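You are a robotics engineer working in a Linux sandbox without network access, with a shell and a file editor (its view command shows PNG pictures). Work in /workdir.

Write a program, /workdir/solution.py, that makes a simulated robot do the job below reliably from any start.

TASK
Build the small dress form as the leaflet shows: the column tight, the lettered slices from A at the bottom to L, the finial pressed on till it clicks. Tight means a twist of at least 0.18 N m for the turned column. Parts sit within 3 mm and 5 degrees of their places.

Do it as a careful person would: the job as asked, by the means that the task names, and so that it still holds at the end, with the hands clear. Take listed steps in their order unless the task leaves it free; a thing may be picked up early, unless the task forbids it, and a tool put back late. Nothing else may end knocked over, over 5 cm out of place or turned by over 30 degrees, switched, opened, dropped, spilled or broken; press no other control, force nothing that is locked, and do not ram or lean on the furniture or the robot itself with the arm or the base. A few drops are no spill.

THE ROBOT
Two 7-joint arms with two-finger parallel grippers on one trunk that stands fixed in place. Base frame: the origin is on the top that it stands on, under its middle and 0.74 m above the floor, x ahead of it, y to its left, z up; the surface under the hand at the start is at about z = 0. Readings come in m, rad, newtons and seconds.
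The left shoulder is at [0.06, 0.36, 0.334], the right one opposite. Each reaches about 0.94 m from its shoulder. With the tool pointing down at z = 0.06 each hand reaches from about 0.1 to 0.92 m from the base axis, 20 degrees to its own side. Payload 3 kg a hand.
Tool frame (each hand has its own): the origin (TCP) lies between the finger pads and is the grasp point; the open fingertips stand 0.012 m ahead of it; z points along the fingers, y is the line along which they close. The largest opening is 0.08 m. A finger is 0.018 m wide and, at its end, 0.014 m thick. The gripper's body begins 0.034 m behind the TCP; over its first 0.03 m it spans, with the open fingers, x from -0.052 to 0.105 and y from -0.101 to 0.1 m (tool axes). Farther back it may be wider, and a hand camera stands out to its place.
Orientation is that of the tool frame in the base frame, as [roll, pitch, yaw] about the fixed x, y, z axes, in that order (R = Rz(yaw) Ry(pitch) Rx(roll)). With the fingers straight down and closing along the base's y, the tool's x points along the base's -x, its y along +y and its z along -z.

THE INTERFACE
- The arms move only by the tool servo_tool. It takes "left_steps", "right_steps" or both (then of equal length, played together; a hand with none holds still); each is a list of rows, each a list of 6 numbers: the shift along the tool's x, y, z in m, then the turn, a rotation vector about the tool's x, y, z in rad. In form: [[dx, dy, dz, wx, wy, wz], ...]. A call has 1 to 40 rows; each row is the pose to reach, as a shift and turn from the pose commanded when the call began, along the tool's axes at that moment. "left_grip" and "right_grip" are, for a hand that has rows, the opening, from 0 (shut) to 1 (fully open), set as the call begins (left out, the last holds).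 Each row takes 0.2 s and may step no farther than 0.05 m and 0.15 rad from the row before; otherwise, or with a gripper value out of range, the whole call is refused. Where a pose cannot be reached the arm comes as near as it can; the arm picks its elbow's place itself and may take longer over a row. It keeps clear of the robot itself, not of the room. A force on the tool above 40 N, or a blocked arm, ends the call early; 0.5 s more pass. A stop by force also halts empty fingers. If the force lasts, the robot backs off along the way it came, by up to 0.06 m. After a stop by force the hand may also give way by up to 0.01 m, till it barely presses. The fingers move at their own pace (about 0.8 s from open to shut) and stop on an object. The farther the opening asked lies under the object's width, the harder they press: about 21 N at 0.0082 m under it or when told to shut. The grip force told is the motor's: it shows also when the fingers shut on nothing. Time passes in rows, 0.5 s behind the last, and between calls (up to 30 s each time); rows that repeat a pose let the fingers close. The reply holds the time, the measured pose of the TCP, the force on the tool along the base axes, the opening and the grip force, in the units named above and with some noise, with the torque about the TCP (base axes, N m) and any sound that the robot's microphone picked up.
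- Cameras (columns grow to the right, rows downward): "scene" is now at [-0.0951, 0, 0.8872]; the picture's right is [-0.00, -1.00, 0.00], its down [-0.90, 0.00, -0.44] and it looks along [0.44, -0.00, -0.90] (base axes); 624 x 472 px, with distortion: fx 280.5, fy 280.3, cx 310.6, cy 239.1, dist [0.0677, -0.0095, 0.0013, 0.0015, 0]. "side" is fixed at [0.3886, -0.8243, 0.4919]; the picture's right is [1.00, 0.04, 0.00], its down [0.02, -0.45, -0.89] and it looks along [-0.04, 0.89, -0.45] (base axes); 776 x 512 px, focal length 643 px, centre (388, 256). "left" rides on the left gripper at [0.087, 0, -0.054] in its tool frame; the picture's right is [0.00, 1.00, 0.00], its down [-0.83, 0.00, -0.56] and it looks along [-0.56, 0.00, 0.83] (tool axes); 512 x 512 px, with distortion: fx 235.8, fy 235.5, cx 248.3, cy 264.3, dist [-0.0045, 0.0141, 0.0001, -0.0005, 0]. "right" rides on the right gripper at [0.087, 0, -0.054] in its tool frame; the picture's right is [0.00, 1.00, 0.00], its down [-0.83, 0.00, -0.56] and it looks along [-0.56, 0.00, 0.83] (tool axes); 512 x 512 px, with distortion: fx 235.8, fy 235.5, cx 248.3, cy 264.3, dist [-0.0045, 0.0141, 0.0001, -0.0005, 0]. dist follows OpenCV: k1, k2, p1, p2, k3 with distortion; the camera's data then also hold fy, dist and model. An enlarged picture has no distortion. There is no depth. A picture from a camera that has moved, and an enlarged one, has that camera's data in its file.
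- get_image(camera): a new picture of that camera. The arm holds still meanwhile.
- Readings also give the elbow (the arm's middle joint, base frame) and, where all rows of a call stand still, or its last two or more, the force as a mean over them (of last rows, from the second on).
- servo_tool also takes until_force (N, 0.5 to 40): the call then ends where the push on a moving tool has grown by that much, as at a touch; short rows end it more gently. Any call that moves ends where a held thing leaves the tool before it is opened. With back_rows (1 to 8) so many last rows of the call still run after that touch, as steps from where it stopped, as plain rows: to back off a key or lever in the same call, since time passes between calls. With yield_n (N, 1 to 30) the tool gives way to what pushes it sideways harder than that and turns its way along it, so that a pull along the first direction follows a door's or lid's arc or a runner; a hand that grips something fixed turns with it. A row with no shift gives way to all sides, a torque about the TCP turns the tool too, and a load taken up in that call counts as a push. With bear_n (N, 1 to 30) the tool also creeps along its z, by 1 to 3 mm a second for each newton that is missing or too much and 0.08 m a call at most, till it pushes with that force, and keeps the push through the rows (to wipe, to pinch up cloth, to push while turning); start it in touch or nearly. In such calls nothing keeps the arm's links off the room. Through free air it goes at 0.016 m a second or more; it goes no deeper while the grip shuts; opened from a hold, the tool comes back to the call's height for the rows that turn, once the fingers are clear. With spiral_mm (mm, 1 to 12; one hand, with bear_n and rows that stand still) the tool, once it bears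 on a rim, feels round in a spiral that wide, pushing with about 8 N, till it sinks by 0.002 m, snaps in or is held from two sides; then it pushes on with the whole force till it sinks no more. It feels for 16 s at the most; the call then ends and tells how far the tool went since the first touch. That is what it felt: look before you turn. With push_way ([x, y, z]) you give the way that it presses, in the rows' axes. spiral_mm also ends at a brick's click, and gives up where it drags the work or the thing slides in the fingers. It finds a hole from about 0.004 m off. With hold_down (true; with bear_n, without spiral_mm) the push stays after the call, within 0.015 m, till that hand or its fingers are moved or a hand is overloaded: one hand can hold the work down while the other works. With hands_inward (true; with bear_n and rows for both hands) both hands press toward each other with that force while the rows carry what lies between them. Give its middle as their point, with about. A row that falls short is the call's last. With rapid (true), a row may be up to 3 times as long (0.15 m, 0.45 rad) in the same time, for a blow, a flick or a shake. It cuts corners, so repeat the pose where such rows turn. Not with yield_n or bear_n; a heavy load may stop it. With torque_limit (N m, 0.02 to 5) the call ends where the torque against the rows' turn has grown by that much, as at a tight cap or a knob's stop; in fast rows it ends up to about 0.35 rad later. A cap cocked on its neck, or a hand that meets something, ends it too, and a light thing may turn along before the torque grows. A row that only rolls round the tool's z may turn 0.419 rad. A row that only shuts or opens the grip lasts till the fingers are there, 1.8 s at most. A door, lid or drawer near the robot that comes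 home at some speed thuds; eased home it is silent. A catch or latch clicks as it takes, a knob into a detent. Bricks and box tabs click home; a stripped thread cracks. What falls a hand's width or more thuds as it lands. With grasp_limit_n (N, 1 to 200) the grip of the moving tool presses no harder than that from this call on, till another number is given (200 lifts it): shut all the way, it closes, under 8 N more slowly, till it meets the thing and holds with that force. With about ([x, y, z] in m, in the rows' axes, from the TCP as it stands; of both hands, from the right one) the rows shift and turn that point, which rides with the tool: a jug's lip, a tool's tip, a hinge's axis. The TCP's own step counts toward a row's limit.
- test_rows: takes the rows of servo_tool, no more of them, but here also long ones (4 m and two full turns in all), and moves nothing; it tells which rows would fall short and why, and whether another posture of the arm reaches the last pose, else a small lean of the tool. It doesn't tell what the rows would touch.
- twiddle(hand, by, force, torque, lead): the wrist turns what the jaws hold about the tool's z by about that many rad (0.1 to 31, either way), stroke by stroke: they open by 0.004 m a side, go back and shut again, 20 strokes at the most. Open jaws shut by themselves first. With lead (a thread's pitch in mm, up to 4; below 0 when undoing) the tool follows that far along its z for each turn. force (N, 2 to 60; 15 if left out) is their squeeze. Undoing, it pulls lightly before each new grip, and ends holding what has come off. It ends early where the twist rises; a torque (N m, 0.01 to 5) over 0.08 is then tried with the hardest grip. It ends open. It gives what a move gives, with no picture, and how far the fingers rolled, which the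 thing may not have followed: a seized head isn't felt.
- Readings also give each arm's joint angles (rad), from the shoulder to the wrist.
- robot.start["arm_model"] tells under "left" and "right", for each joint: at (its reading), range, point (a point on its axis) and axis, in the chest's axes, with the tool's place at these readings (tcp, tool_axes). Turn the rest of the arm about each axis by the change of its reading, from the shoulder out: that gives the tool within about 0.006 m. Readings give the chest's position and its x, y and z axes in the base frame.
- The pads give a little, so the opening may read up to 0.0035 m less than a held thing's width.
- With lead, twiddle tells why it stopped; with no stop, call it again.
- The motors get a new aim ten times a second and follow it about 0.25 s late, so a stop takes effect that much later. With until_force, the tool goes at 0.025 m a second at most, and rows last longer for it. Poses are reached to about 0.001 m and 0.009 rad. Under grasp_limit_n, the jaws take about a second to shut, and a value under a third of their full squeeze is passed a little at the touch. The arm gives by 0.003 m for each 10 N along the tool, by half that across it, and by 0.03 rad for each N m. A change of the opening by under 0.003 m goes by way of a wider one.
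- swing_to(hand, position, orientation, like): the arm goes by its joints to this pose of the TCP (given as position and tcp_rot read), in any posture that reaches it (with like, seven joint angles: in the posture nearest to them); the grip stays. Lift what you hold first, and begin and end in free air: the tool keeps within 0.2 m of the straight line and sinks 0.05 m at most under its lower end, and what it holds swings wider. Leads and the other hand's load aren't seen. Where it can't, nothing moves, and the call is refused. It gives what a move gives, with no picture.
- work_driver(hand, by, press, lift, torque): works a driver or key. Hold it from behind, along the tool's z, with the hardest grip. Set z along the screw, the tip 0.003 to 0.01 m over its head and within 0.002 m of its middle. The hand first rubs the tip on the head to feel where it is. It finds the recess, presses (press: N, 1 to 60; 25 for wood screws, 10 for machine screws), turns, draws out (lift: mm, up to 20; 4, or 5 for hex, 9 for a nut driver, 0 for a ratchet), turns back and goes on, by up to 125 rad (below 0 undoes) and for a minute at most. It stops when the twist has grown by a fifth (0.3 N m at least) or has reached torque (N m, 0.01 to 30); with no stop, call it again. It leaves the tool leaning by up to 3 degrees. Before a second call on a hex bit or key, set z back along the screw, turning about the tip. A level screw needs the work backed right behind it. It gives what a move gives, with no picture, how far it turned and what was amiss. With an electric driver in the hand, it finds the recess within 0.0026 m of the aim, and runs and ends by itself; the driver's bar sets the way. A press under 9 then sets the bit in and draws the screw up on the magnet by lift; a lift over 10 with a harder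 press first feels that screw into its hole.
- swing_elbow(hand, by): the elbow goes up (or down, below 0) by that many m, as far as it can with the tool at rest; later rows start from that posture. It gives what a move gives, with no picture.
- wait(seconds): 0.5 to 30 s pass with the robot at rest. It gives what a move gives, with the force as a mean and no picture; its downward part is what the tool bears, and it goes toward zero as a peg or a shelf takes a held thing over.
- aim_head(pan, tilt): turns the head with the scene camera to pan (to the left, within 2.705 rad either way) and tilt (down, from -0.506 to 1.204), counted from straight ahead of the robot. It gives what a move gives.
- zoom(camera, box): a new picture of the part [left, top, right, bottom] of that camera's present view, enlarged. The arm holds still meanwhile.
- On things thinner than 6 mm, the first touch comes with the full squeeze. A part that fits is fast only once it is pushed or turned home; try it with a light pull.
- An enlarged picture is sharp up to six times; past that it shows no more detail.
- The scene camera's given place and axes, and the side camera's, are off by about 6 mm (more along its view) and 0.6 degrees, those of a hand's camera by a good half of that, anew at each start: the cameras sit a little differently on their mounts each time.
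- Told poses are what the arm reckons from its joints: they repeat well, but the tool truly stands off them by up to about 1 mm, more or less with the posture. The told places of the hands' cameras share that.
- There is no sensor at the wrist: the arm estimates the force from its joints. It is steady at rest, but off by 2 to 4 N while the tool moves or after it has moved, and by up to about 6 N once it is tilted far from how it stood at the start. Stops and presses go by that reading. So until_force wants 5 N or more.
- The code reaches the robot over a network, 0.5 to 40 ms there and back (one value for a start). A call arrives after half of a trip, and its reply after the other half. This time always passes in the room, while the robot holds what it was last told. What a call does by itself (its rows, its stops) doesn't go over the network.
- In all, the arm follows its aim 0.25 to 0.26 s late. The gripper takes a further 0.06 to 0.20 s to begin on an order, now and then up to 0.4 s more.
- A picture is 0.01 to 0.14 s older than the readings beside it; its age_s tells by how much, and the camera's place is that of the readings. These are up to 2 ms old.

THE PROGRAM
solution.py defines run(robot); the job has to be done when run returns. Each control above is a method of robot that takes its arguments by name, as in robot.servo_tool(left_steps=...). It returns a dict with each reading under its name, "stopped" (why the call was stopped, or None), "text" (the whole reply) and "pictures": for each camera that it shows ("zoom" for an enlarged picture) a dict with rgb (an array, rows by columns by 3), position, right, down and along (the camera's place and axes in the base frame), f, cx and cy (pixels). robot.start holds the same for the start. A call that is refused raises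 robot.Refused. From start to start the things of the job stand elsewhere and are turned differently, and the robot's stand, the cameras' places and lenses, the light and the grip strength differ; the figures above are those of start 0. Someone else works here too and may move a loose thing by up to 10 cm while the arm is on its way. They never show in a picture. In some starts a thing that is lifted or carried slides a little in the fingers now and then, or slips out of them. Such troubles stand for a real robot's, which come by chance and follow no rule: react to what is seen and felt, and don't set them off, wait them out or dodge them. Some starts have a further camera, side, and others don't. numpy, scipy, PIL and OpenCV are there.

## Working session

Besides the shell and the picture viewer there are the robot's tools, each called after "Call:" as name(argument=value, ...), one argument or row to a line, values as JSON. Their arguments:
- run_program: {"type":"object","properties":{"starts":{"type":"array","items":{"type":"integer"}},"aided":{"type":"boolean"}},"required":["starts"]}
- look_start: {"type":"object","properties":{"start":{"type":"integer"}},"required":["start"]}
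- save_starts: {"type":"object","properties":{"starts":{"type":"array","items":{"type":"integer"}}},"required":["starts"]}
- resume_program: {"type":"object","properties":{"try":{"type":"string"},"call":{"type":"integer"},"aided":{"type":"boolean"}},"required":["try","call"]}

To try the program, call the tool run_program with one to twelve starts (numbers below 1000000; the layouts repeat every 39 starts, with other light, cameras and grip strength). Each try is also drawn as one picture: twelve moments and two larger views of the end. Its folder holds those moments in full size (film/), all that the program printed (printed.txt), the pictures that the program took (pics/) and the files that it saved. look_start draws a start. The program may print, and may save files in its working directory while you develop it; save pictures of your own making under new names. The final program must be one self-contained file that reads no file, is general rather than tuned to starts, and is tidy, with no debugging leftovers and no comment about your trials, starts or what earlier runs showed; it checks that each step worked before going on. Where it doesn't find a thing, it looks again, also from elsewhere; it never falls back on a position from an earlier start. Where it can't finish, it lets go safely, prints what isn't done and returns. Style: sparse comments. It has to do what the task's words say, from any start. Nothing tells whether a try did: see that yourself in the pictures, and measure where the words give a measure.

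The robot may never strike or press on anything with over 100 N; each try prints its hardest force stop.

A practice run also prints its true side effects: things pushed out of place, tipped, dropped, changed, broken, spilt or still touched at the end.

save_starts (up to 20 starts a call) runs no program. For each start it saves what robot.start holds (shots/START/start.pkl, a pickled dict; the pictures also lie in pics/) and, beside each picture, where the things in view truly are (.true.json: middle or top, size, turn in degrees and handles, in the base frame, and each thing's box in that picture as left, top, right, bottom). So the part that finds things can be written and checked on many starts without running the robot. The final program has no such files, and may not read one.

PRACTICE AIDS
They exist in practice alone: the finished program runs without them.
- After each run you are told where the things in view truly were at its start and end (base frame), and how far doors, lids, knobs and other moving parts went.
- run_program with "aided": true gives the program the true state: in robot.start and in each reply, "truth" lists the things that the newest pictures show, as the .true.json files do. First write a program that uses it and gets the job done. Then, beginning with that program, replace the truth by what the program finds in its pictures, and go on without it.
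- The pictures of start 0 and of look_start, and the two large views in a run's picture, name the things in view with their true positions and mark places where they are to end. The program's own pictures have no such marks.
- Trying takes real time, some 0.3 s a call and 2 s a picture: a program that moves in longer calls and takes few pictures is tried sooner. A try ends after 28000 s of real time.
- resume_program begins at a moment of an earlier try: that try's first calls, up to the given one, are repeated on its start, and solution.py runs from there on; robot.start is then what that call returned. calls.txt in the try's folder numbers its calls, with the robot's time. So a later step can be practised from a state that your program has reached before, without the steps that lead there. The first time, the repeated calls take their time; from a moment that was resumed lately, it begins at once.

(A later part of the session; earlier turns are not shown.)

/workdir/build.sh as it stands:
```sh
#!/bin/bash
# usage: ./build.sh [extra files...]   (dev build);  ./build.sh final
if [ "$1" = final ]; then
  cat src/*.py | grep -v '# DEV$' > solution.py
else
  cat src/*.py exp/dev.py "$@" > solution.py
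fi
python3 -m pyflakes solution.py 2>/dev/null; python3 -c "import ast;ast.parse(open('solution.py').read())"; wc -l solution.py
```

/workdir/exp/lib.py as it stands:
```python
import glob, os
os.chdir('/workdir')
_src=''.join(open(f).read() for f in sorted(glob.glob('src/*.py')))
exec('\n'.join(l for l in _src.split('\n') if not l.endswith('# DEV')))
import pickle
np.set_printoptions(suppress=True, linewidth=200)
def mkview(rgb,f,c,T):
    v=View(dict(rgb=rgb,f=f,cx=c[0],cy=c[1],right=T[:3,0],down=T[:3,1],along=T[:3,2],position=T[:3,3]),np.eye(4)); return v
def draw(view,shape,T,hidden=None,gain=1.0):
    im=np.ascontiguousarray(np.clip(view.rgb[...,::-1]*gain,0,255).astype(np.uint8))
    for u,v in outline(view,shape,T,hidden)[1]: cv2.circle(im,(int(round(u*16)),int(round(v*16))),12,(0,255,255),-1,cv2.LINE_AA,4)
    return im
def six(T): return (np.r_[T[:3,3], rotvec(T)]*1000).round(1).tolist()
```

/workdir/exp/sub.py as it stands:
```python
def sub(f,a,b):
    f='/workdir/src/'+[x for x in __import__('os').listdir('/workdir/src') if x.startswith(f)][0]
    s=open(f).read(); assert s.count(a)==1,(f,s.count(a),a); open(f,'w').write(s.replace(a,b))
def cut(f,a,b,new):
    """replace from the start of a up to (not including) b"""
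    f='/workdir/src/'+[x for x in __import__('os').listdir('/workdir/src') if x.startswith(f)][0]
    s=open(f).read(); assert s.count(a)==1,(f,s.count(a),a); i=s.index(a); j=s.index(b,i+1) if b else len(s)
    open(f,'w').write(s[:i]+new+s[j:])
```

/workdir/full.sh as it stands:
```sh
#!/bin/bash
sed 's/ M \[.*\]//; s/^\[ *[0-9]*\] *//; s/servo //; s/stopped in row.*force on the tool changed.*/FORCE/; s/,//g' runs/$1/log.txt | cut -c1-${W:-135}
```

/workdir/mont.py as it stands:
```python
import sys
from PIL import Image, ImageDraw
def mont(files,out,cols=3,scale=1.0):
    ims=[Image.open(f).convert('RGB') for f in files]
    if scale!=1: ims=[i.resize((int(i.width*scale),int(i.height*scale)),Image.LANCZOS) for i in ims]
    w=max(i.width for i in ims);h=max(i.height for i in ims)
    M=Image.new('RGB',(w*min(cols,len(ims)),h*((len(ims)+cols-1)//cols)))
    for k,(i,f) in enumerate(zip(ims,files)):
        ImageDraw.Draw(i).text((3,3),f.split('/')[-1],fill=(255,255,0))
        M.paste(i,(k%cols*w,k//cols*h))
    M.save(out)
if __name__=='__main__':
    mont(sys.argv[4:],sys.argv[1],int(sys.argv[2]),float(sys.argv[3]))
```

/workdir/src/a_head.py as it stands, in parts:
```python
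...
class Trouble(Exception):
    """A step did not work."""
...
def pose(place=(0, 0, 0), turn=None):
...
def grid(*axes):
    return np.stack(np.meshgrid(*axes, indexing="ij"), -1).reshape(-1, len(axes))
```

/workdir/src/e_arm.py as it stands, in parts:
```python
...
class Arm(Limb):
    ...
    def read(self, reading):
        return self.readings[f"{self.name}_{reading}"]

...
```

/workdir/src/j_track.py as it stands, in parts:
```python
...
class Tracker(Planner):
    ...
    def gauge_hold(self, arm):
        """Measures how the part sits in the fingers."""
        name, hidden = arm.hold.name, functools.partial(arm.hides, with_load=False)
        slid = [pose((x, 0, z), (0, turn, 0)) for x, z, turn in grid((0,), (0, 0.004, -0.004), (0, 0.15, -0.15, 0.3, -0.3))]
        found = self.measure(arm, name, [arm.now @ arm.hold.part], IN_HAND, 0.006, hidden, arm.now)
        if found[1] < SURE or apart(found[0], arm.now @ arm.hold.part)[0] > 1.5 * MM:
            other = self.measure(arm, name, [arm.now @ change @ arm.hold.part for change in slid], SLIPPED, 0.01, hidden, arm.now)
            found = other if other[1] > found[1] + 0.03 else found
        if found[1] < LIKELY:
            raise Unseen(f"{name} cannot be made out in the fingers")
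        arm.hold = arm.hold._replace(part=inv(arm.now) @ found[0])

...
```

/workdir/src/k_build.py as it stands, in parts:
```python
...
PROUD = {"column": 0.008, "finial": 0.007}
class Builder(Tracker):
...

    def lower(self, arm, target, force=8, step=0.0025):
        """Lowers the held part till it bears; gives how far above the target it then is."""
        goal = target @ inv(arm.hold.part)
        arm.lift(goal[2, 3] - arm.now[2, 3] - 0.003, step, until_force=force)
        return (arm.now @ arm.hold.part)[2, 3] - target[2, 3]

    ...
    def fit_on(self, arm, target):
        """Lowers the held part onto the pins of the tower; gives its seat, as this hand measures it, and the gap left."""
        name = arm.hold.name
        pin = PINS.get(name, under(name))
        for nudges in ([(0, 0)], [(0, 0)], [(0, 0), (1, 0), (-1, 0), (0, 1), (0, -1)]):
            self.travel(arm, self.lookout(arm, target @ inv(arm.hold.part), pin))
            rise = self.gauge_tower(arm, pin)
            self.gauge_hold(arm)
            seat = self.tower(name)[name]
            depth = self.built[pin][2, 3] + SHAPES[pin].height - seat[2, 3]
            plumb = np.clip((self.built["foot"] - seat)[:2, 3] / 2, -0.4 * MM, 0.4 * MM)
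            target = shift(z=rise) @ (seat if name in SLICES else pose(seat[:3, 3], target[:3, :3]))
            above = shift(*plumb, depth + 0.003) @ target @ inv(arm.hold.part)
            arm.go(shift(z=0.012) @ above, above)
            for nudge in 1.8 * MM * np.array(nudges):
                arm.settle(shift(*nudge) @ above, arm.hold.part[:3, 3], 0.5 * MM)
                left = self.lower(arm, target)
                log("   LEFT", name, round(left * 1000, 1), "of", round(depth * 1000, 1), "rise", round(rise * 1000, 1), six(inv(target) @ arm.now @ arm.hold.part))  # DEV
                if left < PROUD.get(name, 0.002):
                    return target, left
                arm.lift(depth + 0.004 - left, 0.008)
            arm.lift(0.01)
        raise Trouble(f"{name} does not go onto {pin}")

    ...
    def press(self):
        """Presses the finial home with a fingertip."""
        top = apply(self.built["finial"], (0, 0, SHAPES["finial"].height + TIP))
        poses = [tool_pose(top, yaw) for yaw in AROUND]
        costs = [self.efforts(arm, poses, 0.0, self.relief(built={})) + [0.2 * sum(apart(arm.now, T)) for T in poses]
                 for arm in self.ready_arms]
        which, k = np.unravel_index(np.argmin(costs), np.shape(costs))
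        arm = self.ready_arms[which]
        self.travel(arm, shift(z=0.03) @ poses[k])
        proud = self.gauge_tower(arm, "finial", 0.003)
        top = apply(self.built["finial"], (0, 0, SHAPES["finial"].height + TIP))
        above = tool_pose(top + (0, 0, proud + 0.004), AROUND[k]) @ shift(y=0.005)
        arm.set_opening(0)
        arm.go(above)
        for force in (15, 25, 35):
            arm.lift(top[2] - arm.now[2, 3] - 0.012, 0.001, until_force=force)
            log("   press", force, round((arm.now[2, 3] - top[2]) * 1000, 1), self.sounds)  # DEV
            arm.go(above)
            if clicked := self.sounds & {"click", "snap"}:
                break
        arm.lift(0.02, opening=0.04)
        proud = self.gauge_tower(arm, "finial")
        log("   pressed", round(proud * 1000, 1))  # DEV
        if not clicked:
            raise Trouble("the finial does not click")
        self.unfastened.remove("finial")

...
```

```bash
cd /workdir && W=150 ./full.sh 030_start74 | sed -n '/PLAN collar.*use 2/,/STEP column/p' | cut -c1-125 | tail -48; python3 mont.py tmp/m.png 4 0.6 $(ls runs/030_start74/m0* | sed -n 4,11p)
```

```text
83.8 l swing [420.1 534.7 404.3] yaw 0.45 gap 76.8 F [-0.9 -0.1 1.3]
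87.3 r swing [162.9 -15.1 183.7] yaw 2.86 gap 43.9 F [1.4 -0.1 1.6]
88.6 r [163.4 -15.2 43.6] yaw 2.85 gap 43.9 F [1.3 -0.6 1.0]
measure 4 collar 0.68 [165.0 -14.0 0.3] yaw 73.3 up [0.005 -0.002 1.0] moved [1.5 -1.5 0.6 5.1 -0.4 0.0] 
89.4 r [164.6 -13.7 28.6] yaw 2.85 gap 43.9 F [1.4 -0.4 1.1]
90.5 r [164.9 -14.0 13.9] yaw 2.85 gap 43.9 F [1.1 -0.2 -0.3]
measure 5 collar 0.74 [164.8 -15.1 0.2] yaw 73.3 up [0.002 -0.002 1.0] moved [-1.0 -0.1 -0.0 2.5 -1.8 0.0] 
91.3 r [164.7 -14.9 13.8] yaw 2.85 gap 43.9 F [0.7 0.5 -0.3]
92.9 r [164.7 -14.9 13.8] yaw 2.85 gap 28.8 F [0.9 0.5 -0.4]
94.0 r [165.0 -15.2 44.0] yaw 2.85 gap 28.8 F [0.6 1.0 -2.0]
94.8 r [165.2 -15.3 64.3] yaw 2.85 gap 28.8 F [3.2 0.0 -1.5]
97.0 r swing [378.4 -59.5 80.5] yaw 2.36 gap 28.8 F [1.1 0.6 -1.6]
measure 6 foot 0.71 [381.2 -58.7 0.2] yaw 0.0 up [-0.007 -0.001 1.0] moved [2.0 1.5 -0.1 1.5 -7.2 0.0] 
measure 7 collar 0.76 [378.1 -59.3 66.5] yaw 44.9 up [0.001 -0.008 1.0] moved [-0.1 0.5 -0.4 9.7 -4.4 0.0] 
98.1 r [381.8 -58.5 60.7] yaw 2.36 gap 28.8 F [1.8 0.8 0.8]
99.5 r [382.0 -58.7 56.7] yaw 2.36 gap 28.8 F [1.4 0.0 3.2] FORCE
LEFT collar 21.0 of 22.1 rise -0.1 [0.4 -0.3 21.0 0.7 2.6 -0.3]
100.2 r [382.0 -58.6 61.1] yaw 2.36 gap 28.8 F [1.6 -0.3 -0.7]
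101.0 r [381.8 -58.9 71.4] yaw 2.36 gap 28.8 F [0.5 -0.1 -1.2]
102.6 r swing [381.9 -58.3 80.8] yaw 2.36 gap 28.8 F [1.4 0.9 -1.4]
measure 8 foot 0.69 [380.9 -58.6 0.2] yaw 0.0 up [-0.007 -0.001 1.0] moved [-0.2 0.1 -0.0 1.3 -7.5 0.0] 
measure 9 collar 0.78 [381.1 -58.0 66.8] yaw 45.0 up [0.003 -0.003 1.0] moved [-0.1 0.5 -0.0 3.6 -2.5 0.0] 
103.7 r [381.1 -59.9 60.6] yaw 2.36 gap 28.8 F [0.7 0.1 0.0]
104.4 r [381.3 -58.2 60.6] yaw 2.36 gap 28.8 F [2.4 0.1 -0.6]
105.1 r [381.9 -59.3 61.6] yaw 2.36 gap 28.8 F [1.8 -0.4 0.0]
105.8 r [381.7 -59.2 61.4] yaw 2.36 gap 28.8 F [0.6 -1.2 0.9]
107.1 r [381.8 -58.8 56.2] yaw 2.36 gap 28.8 F [2.7 1.3 0.6] FORCE
LEFT collar 20.4 of 22.1 rise -0.0 [0.2 -0.0 20.4 -0.7 -1.0 -1.3]
107.8 r [381.7 -59.2 61.9] yaw 2.36 gap 28.8 F [1.3 0.6 -1.0]
108.5 r [381.6 -59.5 71.8] yaw 2.36 gap 28.8 F [1.5 -0.1 -1.3]
109.3 r swing [381.4 -59.4 81.0] yaw 2.36 gap 28.8 F [1.6 0.2 -1.1]
measure 10 foot 0.71 [381.2 -59.0 0.2] yaw 0.0 up [-0.007 -0.002 1.0] moved [0.3 -0.4 -0.0 1.7 -6.6 0.0] 
measure 11 collar 0.76 [381.1 -59.3 67.0] yaw 44.9 up [0.003 -0.005 1.0] moved [0.1 -0.4 -0.0 6.4 -0.0 0.0] 
110.4 r [381.8 -58.9 60.7] yaw 2.36 gap 28.8 F [0.8 0.3 -1.0]
111.7 r [381.7 -59.0 56.0] yaw 2.36 gap 28.8 F [0.7 0.5 -0.8] FORCE
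LEFT collar 20.2 of 22.1 rise -0.0 [0.2 -0.0 20.2 5.7 -1.0 -1.2]
112.4 r [382.0 -59.0 62.4] yaw 2.36 gap 28.8 F [0.7 0.0 -0.1]
113.1 r [383.0 -58.9 61.0] yaw 2.36 gap 28.8 F [0.9 -0.7 -0.3]
114.2 r [382.9 -58.7 57.4] yaw 2.36 gap 28.8 F [1.1 -0.8 1.6] FORCE
LEFT collar 21.6 of 22.1 rise -0.0 [1.2 -0.7 21.6 -0.3 2.0 0.7]
114.9 r [382.9 -59.0 61.8] yaw 2.36 gap 28.8 F [-0.5 0.1 -0.8]
115.7 r [380.0 -58.7 61.4] yaw 2.36 gap 28.8 F [0.7 0.7 -0.8]
118.7 r [380.7 -58.9 36.0] yaw 2.36 gap 28.8 F [2.9 0.5 1.4] FORCE
LEFT collar 0.2 of 22.1 rise -0.0 [-0.5 0.7 0.2 -0.3 2.0 -0.3]
119.6 r [379.6 -59.2 36.0] yaw 2.36 gap 44.9 F [1.6 0.1 0.2]
120.5 r [379.5 -58.8 59.5] yaw 2.36 gap 44.9 F [0.1 0.7 -1.5]
measure 12 collar 0.66 [380.6 -58.9 22.3] yaw 45.0 up [0.006 -0.007 1.0] moved [-0.4 0.6 0.3 8.8 -1.0 0.0] 
STEP column t 120.5
```

View /workdir/tmp/m.png

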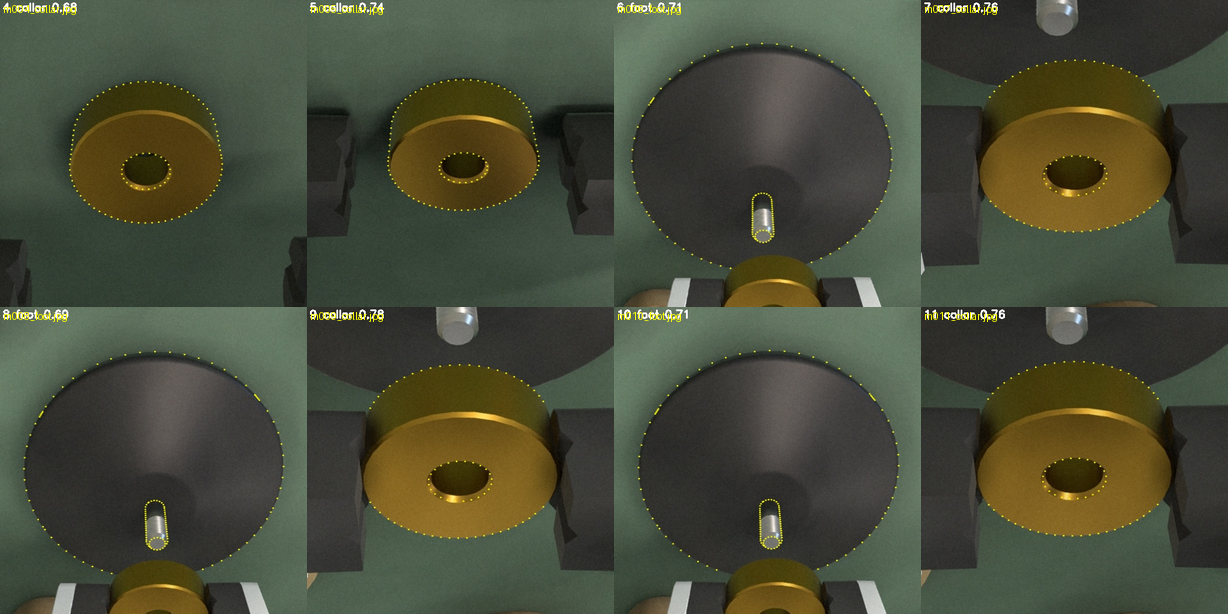

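```bash
cd /workdir && python3 - <<'E'
exec(open('/workdir/exp/sub.py').read())
sub('k', '''        for nudges in ([(0, 0)], [(0, 0)], [(0, 0), (1, 0), (-1, 0), (0, 1), (0, -1)]):
''', '''        for force, nudges in ((8, [(0, 0)]), (14, [(0, 0)]), (12, [(0, 0), (1, 0), (-1, 0), (0, 1), (0, -1)])):
''')
sub('k', '''                left = self.lower(arm, target)
''', '''                left = self.lower(arm, target, force)
''')
sub('k', '''    def lower(self, arm, target, force=8, step=0.0025):''', '''    def lower(self, arm, target, force, step=0.0025):''')
sub('k', '''        if not clicked:
            raise Trouble("the finial does not click")
''', '''        if not clicked or proud > PROUD["finial"] / 2:
            raise Trouble("the finial does not click home")
''')
sub('j', '''        slid = [pose((x, 0, z), (0, turn, 0)) for x, z, turn in grid((0,), (0, 0.004, -0.004), (0, 0.15, -0.15, 0.3, -0.3))]
''', '''        slid = [pose((0, 0, z), (0, turn, 0)) for z, turn in grid((0, 0.004, -0.004, 0.009), (0, 0.15, -0.15, 0.3, -0.3))]
''')
E
./build.sh; grep -h "LEFT finial" runs/030*/log.txt | awk '{for(i=1;i<=NF;i++) if($i=="LEFT") printf "%s ", $(i+2)}'; echo; timeout 560 env OMP_NUM_THREADS=1 python3 exp/mock.py 0 1 23 33 38 2>&1 | tail -6 | cut -c1-250
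```

```text
2058 solution.py
0.4 0.5 0.4 -0.3 -0.3 0.6 -0.2 0.4 0.4 -0.4 
```

```bash
cd /workdir && sed -n 40,80p exp/mock.py | cut -c1-220
```

```text
        b.ground=Relief.from_views([(mkview(*v),b.loose) for v in s['views']],b.arms)
    else:
        things=max((json.load(open(f)) for f in glob.glob(f'shots/{k}/pics/*.true.json')),key=lambda t:len(str(t)))
        things=things if isinstance(things,list) else things['things']
        for t in things:
            n={'form foot':'foot','column collar':'collar','hip plate':'hip','form neck':'neck'}.get(t['name'])
            if n is None: n=[x for x in SLICES if x not in b.loose][0]
            b.loose[n]=shift(*t['centre'][:2])@spin(np.radians(t['yaw']))
        x=Relief.cells()[...,0]; last=max(apply(T,SHAPES[n].points)[:,0].max() for n,T in b.loose.items())+0.015
        b.ground=Relief(np.maximum(Relief.robot_itself(b.arms),np.where(x>last+0.14,2,np.clip((x-last)*1.75,0,0.275))))
    def free(n,p): return b.relief([n]).widened(SHAPES[n].radius+0.004).at(p)==0 and p[0]>0.09
    for n in SHAPES:
        while n not in b.loose:
            p=np.r_[rng.uniform(0.1,0.55),b.loose['foot'][1,3]+rng.uniform(-.45,.45),0]
            if free(n,p): b.loose[n]=pose(p)@spin(rng.uniform(0,7))
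    if seed:
        for n in ORDER:
            for _ in range(9):
                p=b.loose[n][:3,3]+np.r_[rng.uniform(-.08,.08,2),0]
                if free(n,p): b.loose[n]=pose(p)@spin(rng.uniform(0,7)); break
    b.built={'foot':level(b.loose.pop('foot'))}
    return b,bool(real)
def one(a):
    k,seed=a; t=time.time(); B.swung=0
    try: b,real=layout(k,seed)
    except KeyError as e: return f'{k} no {e}'
    try: b.assemble(); res='ok'
    except Trouble as e:
        n=[n for n in ORDER if n not in b.built]
        res='FAIL '+(f"{n[0]} {b.loose[n[0]][:2,3].round(3)} {np.degrees(yaw_of(b.loose[n[0]])):.0f} foot {b.built['foot'][:2,3].round(3)}" if n and n[0] in b.loose else str(e))
    return f"{k}{'r'*real} {res} sw{B.swung:.0f} "+' '.join(f"{n}{f'x{c}'*(c>1)}" for n,c in Counter(b.notes).items())[:230]
if __name__=='__main__':
    seed=int(sys.argv[1]); ks=[int(a) for a in sys.argv[2:]] or range(39)
    with Pool(os.cpu_count()) as p:
        for r in p.imap(one,[(k,seed) for k in ks]):
            if '[' in r or 'ok' not in r or os.environ.get('V'): print(r,flush=True)
```

Call:
run_program(
  starts=[62,74,78,79,80,81,82,83,84,85,86,115],
)

```text
start 62: the program ran to its end; ended at 660 s after 554 calls; force stops 0; side effects: none; picture: runs/031_start62/film.png
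truly, at the start (base frame, m): form foot middle [0.377, -0.063, 0.022], turned -90.0 degrees; column collar middle [0.263, -0.04, 0.005], turned 162.0 degrees; hip plate middle [0.482, -0.015, 0.011], turned -88.0 degrees; form slice middle [0.384, 0.089, 0.01], turned 115.0 degrees; form slice middle [0.281, -0.403, 0.01], turned -74.0 degrees; form slice middle [0.147, 0.234, 0.01], turned 118.0 degrees; form slice middle [0.331, -0.211, 0.01], turned 107.0 degrees; form slice middle [0.484, 0.194, 0.01], turned 20.0 degrees; form slice middle [0.517, -0.359, 0.01], turned 170.0 degrees; form slice middle [0.476, 0.079, 0.01], turned -89.0 degrees; form slice middle [0.236, -0.269, 0.01], turned -61.0 degrees; form slice middle [0.346, 0.231, 0.01], turned 120.0 degrees; form slice middle [0.386, -0.345, 0.01], turned 73.0 degrees; form slice middle [0.165, 0.0, 0.01], turned 171.0 degrees; form slice middle [0.443, -0.224, 0.011], turned -10.0 degrees; form neck middle [0.139, 0.105, 0.019], turned 57.0 degrees
truly, at the end (base frame, m): form foot middle [0.377, -0.063, 0.022], turned -90.0 degrees; column collar middle [0.377, -0.064, 0.027], turned 171.0 degrees; hip plate middle [0.379, -0.062, 0.092], turned -45.0 degrees; form slice middle [0.379, -0.062, 0.106], turned -45.0 degrees; form slice middle [0.38, -0.062, 0.119], turned -45.0 degrees; form slice middle [0.379, -0.063, 0.132], turned -45.0 degrees; form slice middle [0.378, -0.064, 0.145], turned -45.0 degrees; form slice middle [0.377, -0.065, 0.158], turned -45.0 degrees; form slice middle [0.377, -0.065, 0.171], turned -45.0 degrees; form slice middle [0.376, -0.066, 0.184], turned -45.0 degrees; form slice middle [0.376, -0.066, 0.197], turned -45.0 degrees; form slice middle [0.374,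 -0.067, 0.21], turned -46.0 degrees; form slice middle [0.376, -0.065, 0.223], turned -46.0 degrees; form slice middle [0.378, -0.063, 0.236], turned -46.0 degrees; form slice middle [0.379, -0.062, 0.25], turned -46.0 degrees; form neck middle [0.378, -0.064, 0.271], turned 40.0 degrees
T: A has moved or fallen
T: I has moved or fallen
The dress form is built.
real 1199 cpu 47

start 74: the program ran to its end; ended at 579 s after 514 calls; force stops 0; side effects: none; picture: runs/031_start74/film.png
truly, at the start (base frame, m): form foot middle [0.381, -0.059, 0.022], turned -94.0 degrees; column collar middle [0.165, -0.015, 0.005], turned 22.0 degrees; hip plate middle [0.499, -0.086, 0.011], turned -86.0 degrees; form slice middle [0.342, 0.076, 0.01], turned -65.0 degrees; form slice middle [0.096, -0.179, 0.01], turned 39.0 degrees; form slice middle [0.254, 0.289, 0.01], turned -48.0 degrees; form slice middle [0.384, -0.194, 0.01], turned -81.0 degrees; form slice middle [0.554, 0.241, 0.01], turned 30.0 degrees; form slice middle [0.403, -0.363, 0.01], turned 122.0 degrees; form slice middle [0.461, 0.101, 0.01], turned 169.0 degrees; form slice middle [0.253, -0.194, 0.01], turned -102.0 degrees; form slice middle [0.442, 0.236, 0.01], turned -169.0 degrees; form slice middle [0.303, -0.288, 0.01], turned -5.0 degrees; form slice middle [0.221, 0.09, 0.01], turned -101.0 degrees; form slice middle [0.506, -0.213, 0.011], turned 74.0 degrees; form neck middle [0.233, -0.018, 0.019], turned 71.0 degrees
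truly, at the end (base frame, m): form foot middle [0.381, -0.059, 0.022], turned -92.0 degrees; column collar middle [0.381, -0.06, 0.027], turned -4.0 degrees; hip plate middle [0.381, -0.061, 0.092], turned -158.0 degrees; form slice middle [0.382, -0.061, 0.106], turned -159.0 degrees; form slice middle [0.382, -0.062, 0.119], turned -159.0 degrees; form slice middle [0.381, -0.062, 0.132], turned -159.0 degrees; form slice middle [0.381, -0.061, 0.145], turned -159.0 degrees; form slice middle [0.381, -0.059, 0.158], turned -159.0 degrees; form slice middle [0.381, -0.059, 0.171], turned -159.0 degrees; form slice middle [0.38, -0.059, 0.184], turned -159.0 degrees; form slice middle [0.38, -0.057, 0.197], turned -159.0 degrees; form slice middle [0.379, -0.055, 0.21], turned -159.0 degrees; form slice middle [0.38, -0.057, 0.223], turned -159.0 degrees; form slice middle [0.381, -0.06, 0.236], turned -160.0 degrees; form slice middle [0.381, -0.061, 0.25], turned -160.0 degrees; form neck middle [0.381, -0.06, 0.271], turned 51.0 degrees
The dress form is built.
real 1025 cpu 41

start 78: the program ran to its end; ended at 617 s after 533 calls; force stops 0; side effects: none; picture: runs/031_start78/film.png
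truly, at the start (base frame, m): form foot middle [0.386, 0.033, 0.022], turned -92.0 degrees; column collar middle [0.149, 0.033, 0.005], turned -37.0 degrees; hip plate middle [0.499, 0.021, 0.011], turned -99.0 degrees; form slice middle [0.327, 0.205, 0.01], turned -94.0 degrees; form slice middle [0.145, -0.217, 0.01], turned -155.0 degrees; form slice middle [0.233, 0.172, 0.01], turned 80.0 degrees; form slice middle [0.35, -0.163, 0.01], turned -96.0 degrees; form slice middle [0.524, 0.29, 0.01], turned -88.0 degrees; form slice middle [0.57, -0.25, 0.01], turned 63.0 degrees; form slice middle [0.472, 0.177, 0.01], turned 6.0 degrees; form slice middle [0.256, -0.157, 0.01], turned 110.0 degrees; form slice middle [0.381, 0.314, 0.01], turned 79.0 degrees; form slice middle [0.281, -0.302, 0.01], turned 76.0 degrees; form slice middle [0.255, 0.078, 0.01], turned 165.0 degrees; form slice middle [0.486, -0.09, 0.011], turned -110.0 degrees; form neck middle [0.473, 0.362, 0.019], turned 3.0 degrees
truly, at the end (base frame, m): form foot middle [0.386, 0.032, 0.022], turned -89.0 degrees; column collar middle [0.386, 0.032, 0.027], turned -4.0 degrees; hip plate middle [0.387, 0.03, 0.092], turned -157.0 degrees; form slice middle [0.387, 0.03, 0.106], turned -157.0 degrees; form slice middle [0.388, 0.03, 0.119], turned -157.0 degrees; form slice middle [0.387, 0.03, 0.132], turned -157.0 degrees; form slice middle [0.387, 0.031, 0.145], turned -157.0 degrees; form slice middle [0.386, 0.032, 0.158], turned -157.0 degrees; form slice middle [0.386, 0.032, 0.171], turned -157.0 degrees; form slice middle [0.386, 0.033, 0.184], turned -157.0 degrees; form slice middle [0.385, 0.034, 0.197], turned -157.0 degrees; form slice middle [0.384, 0.036, 0.21],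 turned -157.0 degrees; form slice middle [0.385, 0.034, 0.223], turned -157.0 degrees; form slice middle [0.387, 0.031, 0.236], turned -157.0 degrees; form slice middle [0.387, 0.03, 0.25], turned -156.0 degrees; form neck middle [0.386, 0.031, 0.271], turned -41.0 degrees
The dress form is built.
real 1074 cpu 42

start 79: the program ran to its end; ended at 671 s after 560 calls; force stops 0; side effects: none; picture: runs/031_start79/film.png
truly, at the start (base frame, m): form foot middle [0.371, 0.14, 0.022], turned -83.0 degrees; column collar middle [0.363, 0.509, 0.005], turned -135.0 degrees; hip plate middle [0.493, 0.139, 0.011], turned -99.0 degrees; form slice middle [0.366, 0.304, 0.01], turned -110.0 degrees; form slice middle [0.119, -0.111, 0.01], turned -137.0 degrees; form slice middle [0.264, 0.362, 0.01], turned 179.0 degrees; form slice middle [0.377, 0.01, 0.01], turned 21.0 degrees; form slice middle [0.468, 0.43, 0.01], turned 155.0 degrees; form slice middle [0.488, -0.127, 0.01], turned -33.0 degrees; form slice middle [0.484, 0.28, 0.01], turned 126.0 degrees; form slice middle [0.279, -0.025, 0.01], turned -89.0 degrees; form slice middle [0.364, 0.414, 0.01], turned -77.0 degrees; form slice middle [0.371, -0.121, 0.01], turned -57.0 degrees; form slice middle [0.252, 0.247, 0.01], turned 76.0 degrees; form slice middle [0.488, 0.022, 0.011], turned -45.0 degrees; form neck middle [0.23, 0.461, 0.019], turned 36.0 degrees
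truly, at the end (base frame, m): form foot middle [0.371, 0.14, 0.022], turned -83.0 degrees; column collar middle [0.371, 0.139, 0.027], turned -162.0 degrees; hip plate middle [0.372, 0.138, 0.092], turned -134.0 degrees; form slice middle [0.373, 0.138, 0.106], turned -134.0 degrees; form slice middle [0.373, 0.137, 0.119], turned -134.0 degrees; form slice middle [0.373, 0.138, 0.132], turned -134.0 degrees; form slice middle [0.373, 0.139, 0.145], turned -134.0 degrees; form slice middle [0.372, 0.139, 0.158], turned -134.0 degrees; form slice middle [0.372, 0.14, 0.171], turned -134.0 degrees; form slice middle [0.371, 0.14, 0.184], turned -134.0 degrees; form slice middle [0.371, 0.14, 0.197], turned -134.0 degrees; form slice middle [0.369, 0.141, 0.21], turned -134.0 degrees; form slice middle [0.371, 0.14, 0.223], turned -134.0 degrees; form slice middle [0.373, 0.138, 0.236], turned -134.0 degrees; form slice middle [0.374, 0.137, 0.25], turned -134.0 degrees; form neck middle [0.373, 0.139, 0.271], turned -39.0 degrees
The dress form is built.
real 1185 cpu 48

start 80: the program ran to its end; ended at 662 s after 570 calls; force stops 0; side effects: none; picture: runs/031_start80/film.png
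truly, at the start (base frame, m): form foot middle [0.362, 0.132, 0.022], turned 176.0 degrees; column collar middle [0.192, 0.151, 0.005], turned -28.0 degrees; hip plate middle [0.482, 0.144, 0.011], turned -110.0 degrees; form slice middle [0.362, 0.293, 0.01], turned -101.0 degrees; form slice middle [0.211, -0.147, 0.01], turned 122.0 degrees; form slice middle [0.249, 0.405, 0.01], turned -89.0 degrees; form slice middle [0.325, 0.01, 0.01], turned -155.0 degrees; form slice middle [0.467, 0.403, 0.01], turned 164.0 degrees; form slice middle [0.497, -0.148, 0.01], turned -109.0 degrees; form slice middle [0.453, 0.306, 0.01], turned 120.0 degrees; form slice middle [0.122, -0.028, 0.01], turned 77.0 degrees; form slice middle [0.362, 0.437, 0.01], turned -73.0 degrees; form slice middle [0.375, -0.109, 0.01], turned 143.0 degrees; form slice middle [0.179, 0.239, 0.01], turned 60.0 degrees; form slice middle [0.48, 0.04, 0.011], turned 107.0 degrees; form neck middle [0.201, 0.498, 0.019], turned -175.0 degrees
truly, at the end (base frame, m): form foot middle [0.364, 0.182, 0.022], turned -180.0 degrees; column collar middle [0.364, 0.182, 0.027], turned 161.0 degrees; hip plate middle [0.365, 0.181, 0.092], turned -135.0 degrees; form slice middle [0.364, 0.181, 0.106], turned -136.0 degrees; form slice middle [0.365, 0.18, 0.119], turned -136.0 degrees; form slice middle [0.365, 0.181, 0.132], turned -136.0 degrees; form slice middle [0.364, 0.181, 0.145], turned -136.0 degrees; form slice middle [0.363, 0.182, 0.158], turned -136.0 degrees; form slice middle [0.363, 0.182, 0.171], turned -136.0 degrees; form slice middle [0.363, 0.183, 0.184], turned -136.0 degrees; form slice middle [0.362, 0.183, 0.197], turned -136.0 degrees; form slice middle [0.36, 0.185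, 0.21], turned -136.0 degrees; form slice middle [0.362, 0.183, 0.223], turned -136.0 degrees; form slice middle [0.364, 0.182, 0.236], turned -136.0 degrees; form slice middle [0.365, 0.181, 0.25], turned -136.0 degrees; form neck middle [0.364, 0.182, 0.271], turned 117.0 degrees
T: foot is not seen where it was put
The dress form is built.
real 1165 cpu 54

start 81: the program ran to its end; ended at 591 s after 500 calls; force stops 0; side effects: none; picture: runs/031_start81/film.png
truly, at the start (base frame, m): form foot middle [0.46, 0.081, 0.022], turned -173.0 degrees; column collar middle [0.273, -0.068, 0.005], turned 163.0 degrees; hip plate middle [0.454, 0.405, 0.011], turned 11.0 degrees; form slice middle [0.335, 0.19, 0.01], turned -176.0 degrees; form slice middle [0.164, -0.194, 0.01], turned -84.0 degrees; form slice middle [0.196, 0.389, 0.01], turned 158.0 degrees; form slice middle [0.358, -0.06, 0.01], turned 105.0 degrees; form slice middle [0.499, 0.309, 0.01], turned -123.0 degrees; form slice middle [0.408, -0.197, 0.01], turned 64.0 degrees; form slice middle [0.428, 0.201, 0.01], turned 115.0 degrees; form slice middle [0.158, 0.001, 0.01], turned 52.0 degrees; form slice middle [0.36, 0.3, 0.01], turned -97.0 degrees; form slice middle [0.306, -0.257, 0.01], turned 148.0 degrees; form slice middle [0.163, 0.118, 0.01], turned -130.0 degrees; form slice middle [0.493, -0.114, 0.011], turned 8.0 degrees; form neck middle [0.29, 0.331, 0.019], turned 28.0 degrees
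truly, at the end (base frame, m): form foot middle [0.46, 0.081, 0.022], turned -173.0 degrees; column collar middle [0.461, 0.082, 0.027], turned 155.0 degrees; hip plate middle [0.461, 0.083, 0.092], turned -22.0 degrees; form slice middle [0.461, 0.083, 0.106], turned -22.0 degrees; form slice middle [0.461, 0.084, 0.119], turned -22.0 degrees; form slice middle [0.461, 0.084, 0.132], turned -22.0 degrees; form slice middle [0.461, 0.083, 0.145], turned -22.0 degrees; form slice middle [0.461, 0.082, 0.158], turned -22.0 degrees; form slice middle [0.461, 0.081, 0.171], turned -22.0 degrees; form slice middle [0.46, 0.08, 0.184], turned -22.0 degrees; form slice middle [0.46, 0.08, 0.197], turned -22.0 degrees; form slice middle [0.459, 0.078, 0.21], turned -22.0 degrees; form slice middle [0.459, 0.08, 0.223], turned -22.0 degrees; form slice middle [0.461, 0.082, 0.236], turned -22.0 degrees; form slice middle [0.461, 0.083, 0.25], turned -22.0 degrees; form neck middle [0.461, 0.082, 0.271], turned 13.0 degrees
T: E has moved or fallen
The dress form is built.
real 1105 cpu 40

start 82: the program ran to its end; ended at 652 s after 553 calls; force stops 0; side effects: none; picture: runs/031_start82/film.png
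truly, at the start (base frame, m): form foot middle [0.362, 0.105, 0.022], turned -80.0 degrees; column collar middle [0.499, 0.295, 0.005], turned -90.0 degrees; hip plate middle [0.495, 0.097, 0.011], turned -102.0 degrees; form slice middle [0.313, 0.253, 0.01], turned -106.0 degrees; form slice middle [0.191, -0.227, 0.01], turned -8.0 degrees; form slice middle [0.287, 0.387, 0.01], turned 166.0 degrees; form slice middle [0.377, -0.025, 0.01], turned -180.0 degrees; form slice middle [0.499, 0.4, 0.01], turned -105.0 degrees; form slice middle [0.534, -0.174, 0.01], turned 86.0 degrees; form slice middle [0.49, 0.199, 0.01], turned -71.0 degrees; form slice middle [0.098, 0.028, 0.01], turned 60.0 degrees; form slice middle [0.399, 0.396, 0.01], turned 28.0 degrees; form slice middle [0.334, -0.117, 0.01], turned -68.0 degrees; form slice middle [0.136, 0.166, 0.01], turned 144.0 degrees; form slice middle [0.436, -0.099, 0.011], turned 159.0 degrees; form neck middle [0.183, 0.41, 0.019], turned -77.0 degrees
truly, at the end (base frame, m): form foot middle [0.362, 0.104, 0.022], turned -68.0 degrees; column collar middle [0.362, 0.104, 0.027], turned -111.0 degrees; hip plate middle [0.362, 0.106, 0.092], turned 0.0 degrees; form slice middle [0.362, 0.106, 0.106], turned 0.0 degrees; form slice middle [0.362, 0.106, 0.119], turned 0.0 degrees; form slice middle [0.362, 0.106, 0.132], turned 0.0 degrees; form slice middle [0.362, 0.105, 0.145], turned 0.0 degrees; form slice middle [0.362, 0.104, 0.158], turned 0.0 degrees; form slice middle [0.363, 0.104, 0.171], turned 0.0 degrees; form slice middle [0.362, 0.103, 0.184], turned 0.0 degrees; form slice middle [0.362, 0.102, 0.197], turned 0.0 degrees; form slice middle [0.362, 0.099, 0.21], turned 0.0 degrees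; form slice middle [0.362, 0.101, 0.223], turned 0.0 degrees; form slice middle [0.362, 0.104, 0.236], turned 0.0 degrees; form slice middle [0.362, 0.105, 0.25], turned 0.0 degrees; form neck middle [0.362, 0.104, 0.271], turned -148.0 degrees
The dress form is built.
real 1135 cpu 45

start 83: the program ran to its end; ended at 643 s after 548 calls; force stops 0; side effects: none; picture: runs/031_start83/film.png
truly, at the start (base frame, m): form foot middle [0.372, -0.043, 0.022], turned -89.0 degrees; column collar middle [0.319, 0.17, 0.005], turned 18.0 degrees; hip plate middle [0.494, -0.043, 0.011], turned 109.0 degrees; form slice middle [0.355, 0.083, 0.01], turned -4.0 degrees; form slice middle [0.255, -0.408, 0.01], turned 140.0 degrees; form slice middle [0.23, 0.179, 0.01], turned -177.0 degrees; form slice middle [0.394, -0.159, 0.01], turned 160.0 degrees; form slice middle [0.573, 0.203, 0.01], turned -79.0 degrees; form slice middle [0.561, -0.328, 0.01], turned 162.0 degrees; form slice middle [0.468, 0.085, 0.01], turned 38.0 degrees; form slice middle [0.103, -0.184, 0.01], turned -123.0 degrees; form slice middle [0.411, 0.19, 0.01], turned -97.0 degrees; form slice middle [0.321, -0.305, 0.01], turned 5.0 degrees; form slice middle [0.161, 0.035, 0.01], turned -110.0 degrees; form slice middle [0.461, -0.267, 0.011], turned 4.0 degrees; form neck middle [0.21, 0.289, 0.019], turned 57.0 degrees
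truly, at the end (base frame, m): form foot middle [0.372, -0.044, 0.022], turned -89.0 degrees; column collar middle [0.372, -0.044, 0.027], turned 2.0 degrees; hip plate middle [0.372, -0.045, 0.092], turned 158.0 degrees; form slice middle [0.372, -0.045, 0.106], turned 158.0 degrees; form slice middle [0.372, -0.046, 0.119], turned 158.0 degrees; form slice middle [0.372, -0.045, 0.132], turned 158.0 degrees; form slice middle [0.373, -0.044, 0.145], turned 158.0 degrees; form slice middle [0.373, -0.043, 0.158], turned 158.0 degrees; form slice middle [0.374, -0.043, 0.171], turned 158.0 degrees; form slice middle [0.374, -0.042, 0.184], turned 158.0 degrees; form slice middle [0.375, -0.041, 0.197], turned 158.0 degrees; form slice middle [0.375, -0.039, 0.21], turned 158.0 degrees; form slice middle [0.374, -0.042, 0.223], turned 158.0 degrees; form slice middle [0.373, -0.045, 0.236], turned 158.0 degrees; form slice middle [0.373, -0.046, 0.25], turned 158.0 degrees; form neck middle [0.373, -0.044, 0.271], turned 106.0 degrees
The dress form is built.
real 1151 cpu 48

start 84: the program ran to its end; ended at 801 s after 682 calls; force stops 0; side effects: none; picture: runs/031_start84/film.png
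truly, at the start (base frame, m): form foot middle [0.354, 0.446, 0.022], turned -95.0 degrees; column collar middle [0.279, 0.3, 0.005], turned 86.0 degrees; hip plate middle [0.49, 0.446, 0.011], turned -76.0 degrees; form slice middle [0.373, 0.576, 0.01], turned -87.0 degrees; form slice middle [0.221, 0.15, 0.01], turned -98.0 degrees; form slice middle [0.184, 0.74, 0.01], turned 1.0 degrees; form slice middle [0.373, 0.276, 0.01], turned -165.0 degrees; form slice middle [0.481, 0.688, 0.01], turned 153.0 degrees; form slice middle [0.521, 0.169, 0.01], turned 48.0 degrees; form slice middle [0.483, 0.601, 0.01], turned 98.0 degrees; form slice middle [0.157, 0.249, 0.01], turned -13.0 degrees; form slice middle [0.318, 0.681, 0.01], turned 19.0 degrees; form slice middle [0.359, 0.166, 0.01], turned -21.0 degrees; form slice middle [0.137, 0.562, 0.01], turned 146.0 degrees; form slice middle [0.463, 0.257, 0.011], turned -114.0 degrees; form neck middle [0.272, 0.871, 0.019], turned -86.0 degrees
truly, at the end (base frame, m): form foot middle [0.354, 0.446, 0.022], turned -93.0 degrees; column collar middle [0.354, 0.446, 0.027], turned 127.0 degrees; hip plate middle [0.355, 0.445, 0.092], turned -112.0 degrees; form slice middle [0.355, 0.445, 0.106], turned -112.0 degrees; form slice middle [0.356, 0.445, 0.119], turned -113.0 degrees; form slice middle [0.356, 0.445, 0.132], turned -113.0 degrees; form slice middle [0.355, 0.446, 0.145], turned -113.0 degrees; form slice middle [0.354, 0.446, 0.158], turned -113.0 degrees; form slice middle [0.353, 0.447, 0.171], turned -113.0 degrees; form slice middle [0.353, 0.447, 0.184], turned -112.0 degrees; form slice middle [0.351, 0.447, 0.197], turned -112.0 degrees; form slice middle [0.349, 0.448, 0.21],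 turned -112.0 degrees; form slice middle [0.352, 0.447, 0.223], turned -112.0 degrees; form slice middle [0.355, 0.446, 0.236], turned -112.0 degrees; form slice middle [0.356, 0.445, 0.25], turned -112.0 degrees; form neck middle [0.354, 0.446, 0.271], turned -136.0 degrees
T: B has moved or fallen
T: B has moved or fallen
T: G has moved or fallen
The dress form is built.
real 1296 cpu 63

start 85: the program ran to its end; ended at 711 s after 624 calls; force stops 0; side effects: none; picture: runs/031_start85/film.png
truly, at the start (base frame, m): form foot middle [0.356, 0.003, 0.022], turned -80.0 degrees; column collar middle [0.138, 0.031, 0.005], turned 111.0 degrees; hip plate middle [0.489, 0.042, 0.011], turned -77.0 degrees; form slice middle [0.408, 0.165, 0.01], turned -96.0 degrees; form slice middle [0.273, -0.313, 0.01], turned 158.0 degrees; form slice middle [0.059, 0.159, 0.01], turned 54.0 degrees; form slice middle [0.363, -0.134, 0.01], turned -99.0 degrees; form slice middle [0.437, 0.276, 0.01], turned -41.0 degrees; form slice middle [0.474, -0.171, 0.01], turned -163.0 degrees; form slice middle [0.492, 0.157, 0.01], turned -177.0 degrees; form slice middle [0.248, -0.113, 0.01], turned 7.0 degrees; form slice middle [0.387, 0.384, 0.01], turned 168.0 degrees; form slice middle [0.459, -0.266, 0.01], turned 84.0 degrees; form slice middle [0.305, 0.161, 0.01], turned 121.0 degrees; form slice middle [0.506, -0.089, 0.011], turned 105.0 degrees; form neck middle [0.591, 0.328, 0.019], turned -117.0 degrees
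truly, at the end (base frame, m): form foot middle [0.355, 0.003, 0.022], turned -78.0 degrees; column collar middle [0.356, 0.003, 0.027], turned 144.0 degrees; hip plate middle [0.356, 0.004, 0.092], turned -22.0 degrees; form slice middle [0.357, 0.004, 0.106], turned -22.0 degrees; form slice middle [0.357, 0.005, 0.119], turned -22.0 degrees; form slice middle [0.356, 0.004, 0.132], turned -22.0 degrees; form slice middle [0.356, 0.004, 0.145], turned -22.0 degrees; form slice middle [0.355, 0.003, 0.158], turned -22.0 degrees; form slice middle [0.355, 0.002, 0.171], turned -22.0 degrees; form slice middle [0.355, 0.002, 0.184], turned -22.0 degrees; form slice middle [0.354, 0.0, 0.197], turned -22.0 degrees; form slice middle [0.354, -0.002, 0.21], turned -22.0 degrees; form slice middle [0.355, 0.0, 0.223], turned -22.0 degrees; form slice middle [0.356, 0.003, 0.236], turned -22.0 degrees; form slice middle [0.356, 0.003, 0.25], turned -22.0 degrees; form neck middle [0.356, 0.002, 0.271], turned -158.0 degrees
T: A has moved or fallen
The dress form is built.
real 1204 cpu 51

start 86: the program ran to its end; ended at 798 s after 631 calls; force stops 0; side effects: none; picture: runs/031_start86/film.png
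truly, at the start (base frame, m): form foot middle [0.372, -0.055, 0.022], turned 83.0 degrees; column collar middle [0.207, 0.024, 0.005], turned 25.0 degrees; hip plate middle [0.491, -0.047, 0.011], turned 72.0 degrees; form slice middle [0.375, 0.067, 0.01], turned -159.0 degrees; form slice middle [0.262, -0.341, 0.01], turned -107.0 degrees; form slice middle [0.123, 0.222, 0.01], turned -10.0 degrees; form slice middle [0.376, -0.174, 0.01], turned -176.0 degrees; form slice middle [0.439, 0.217, 0.01], turned -102.0 degrees; form slice middle [0.491, -0.357, 0.01], turned -77.0 degrees; form slice middle [0.481, 0.061, 0.01], turned -97.0 degrees; form slice middle [0.224, -0.2, 0.01], turned 27.0 degrees; form slice middle [0.353, 0.204, 0.01], turned -95.0 degrees; form slice middle [0.353, -0.269, 0.01], turned 82.0 degrees; form slice middle [0.251, 0.095, 0.01], turned -180.0 degrees; form slice middle [0.491, -0.222, 0.011], turned 36.0 degrees; form neck middle [0.359, 0.318, 0.019], turned -104.0 degrees
truly, at the end (base frame, m): form foot middle [0.372, -0.055, 0.022], turned 84.0 degrees; column collar middle [0.372, -0.055, 0.027], turned 2.0 degrees; hip plate middle [0.371, -0.055, 0.092], turned 136.0 degrees; form slice middle [0.371, -0.055, 0.106], turned 136.0 degrees; form slice middle [0.371, -0.056, 0.119], turned 135.0 degrees; form slice middle [0.371, -0.055, 0.132], turned 135.0 degrees; form slice middle [0.372, -0.054, 0.145], turned 136.0 degrees; form slice middle [0.372, -0.054, 0.158], turned 136.0 degrees; form slice middle [0.373, -0.054, 0.171], turned 136.0 degrees; form slice middle [0.373, -0.053, 0.184], turned 136.0 degrees; form slice middle [0.374, -0.053, 0.197], turned 136.0 degrees; form slice middle [0.376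, -0.051, 0.21], turned 136.0 degrees; form slice middle [0.374, -0.053, 0.223], turned 136.0 degrees; form slice middle [0.372, -0.054, 0.236], turned 136.0 degrees; form slice middle [0.372, -0.055, 0.25], turned 136.0 degrees; form neck middle [0.373, -0.054, 0.271], turned -120.0 degrees
T: A has moved or fallen
T: D has moved or fallen
T: no hand can get at D
The dress form is built.
real 1257 cpu 71

start 115: the program ran to its end; ended at 794 s after 668 calls; force stops 1, the hardest at 40 N; side effects: none; picture: runs/031_start115/film.png
truly, at the start (base frame, m): form foot middle [0.342, 0.43, 0.022], turned -98.0 degrees; column collar middle [0.189, 0.665, 0.005], turned 92.0 degrees; hip plate middle [0.491, 0.452, 0.011], turned -63.0 degrees; form slice middle [0.316, 0.549, 0.01], turned -167.0 degrees; form slice middle [0.26, 0.128, 0.01], turned 59.0 degrees; form slice middle [0.281, 0.724, 0.01], turned 72.0 degrees; form slice middle [0.382, 0.259, 0.01], turned -98.0 degrees; form slice middle [0.495, 0.628, 0.01], turned 94.0 degrees; form slice middle [0.541, 0.162, 0.01], turned -179.0 degrees; form slice middle [0.421, 0.572, 0.01], turned -62.0 degrees; form slice middle [0.18, 0.28, 0.01], turned -169.0 degrees; form slice middle [0.381, 0.744, 0.01], turned -84.0 degrees; form slice middle [0.286, 0.28, 0.01], turned 32.0 degrees; form slice middle [0.169, 0.508, 0.01], turned -15.0 degrees; form slice middle [0.453, 0.284, 0.011], turned 82.0 degrees; form neck middle [0.372, 0.648, 0.019], turned 113.0 degrees
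truly, at the end (base frame, m): form foot middle [0.344, 0.43, 0.022], turned -94.0 degrees; column collar middle [0.344, 0.43, 0.027], turned 77.0 degrees; hip plate middle [0.345, 0.429, 0.092], turned -157.0 degrees; form slice middle [0.345, 0.429, 0.106], turned -157.0 degrees; form slice middle [0.345, 0.428, 0.119], turned -157.0 degrees; form slice middle [0.345, 0.429, 0.132], turned -157.0 degrees; form slice middle [0.345, 0.43, 0.145], turned -157.0 degrees; form slice middle [0.344, 0.431, 0.158], turned -157.0 degrees; form slice middle [0.344, 0.432, 0.171], turned -157.0 degrees; form slice middle [0.344, 0.432, 0.184], turned -157.0 degrees; form slice middle [0.344, 0.434, 0.197], turned -157.0 degrees; form slice middle [0.343, 0.436, 0.21], turned -158.0 degrees; form slice middle [0.345, 0.433, 0.223], turned -158.0 degrees; form slice middle [0.346, 0.43, 0.236], turned -158.0 degrees; form slice middle [0.346, 0.429, 0.25], turned -158.0 degrees; form neck middle [0.345, 0.43, 0.271], turned 93.0 degrees
T: K has moved or fallen
T: the left hand fell short
T: the left hand fell short
The dress form is built.
real 1281 cpu 64
```

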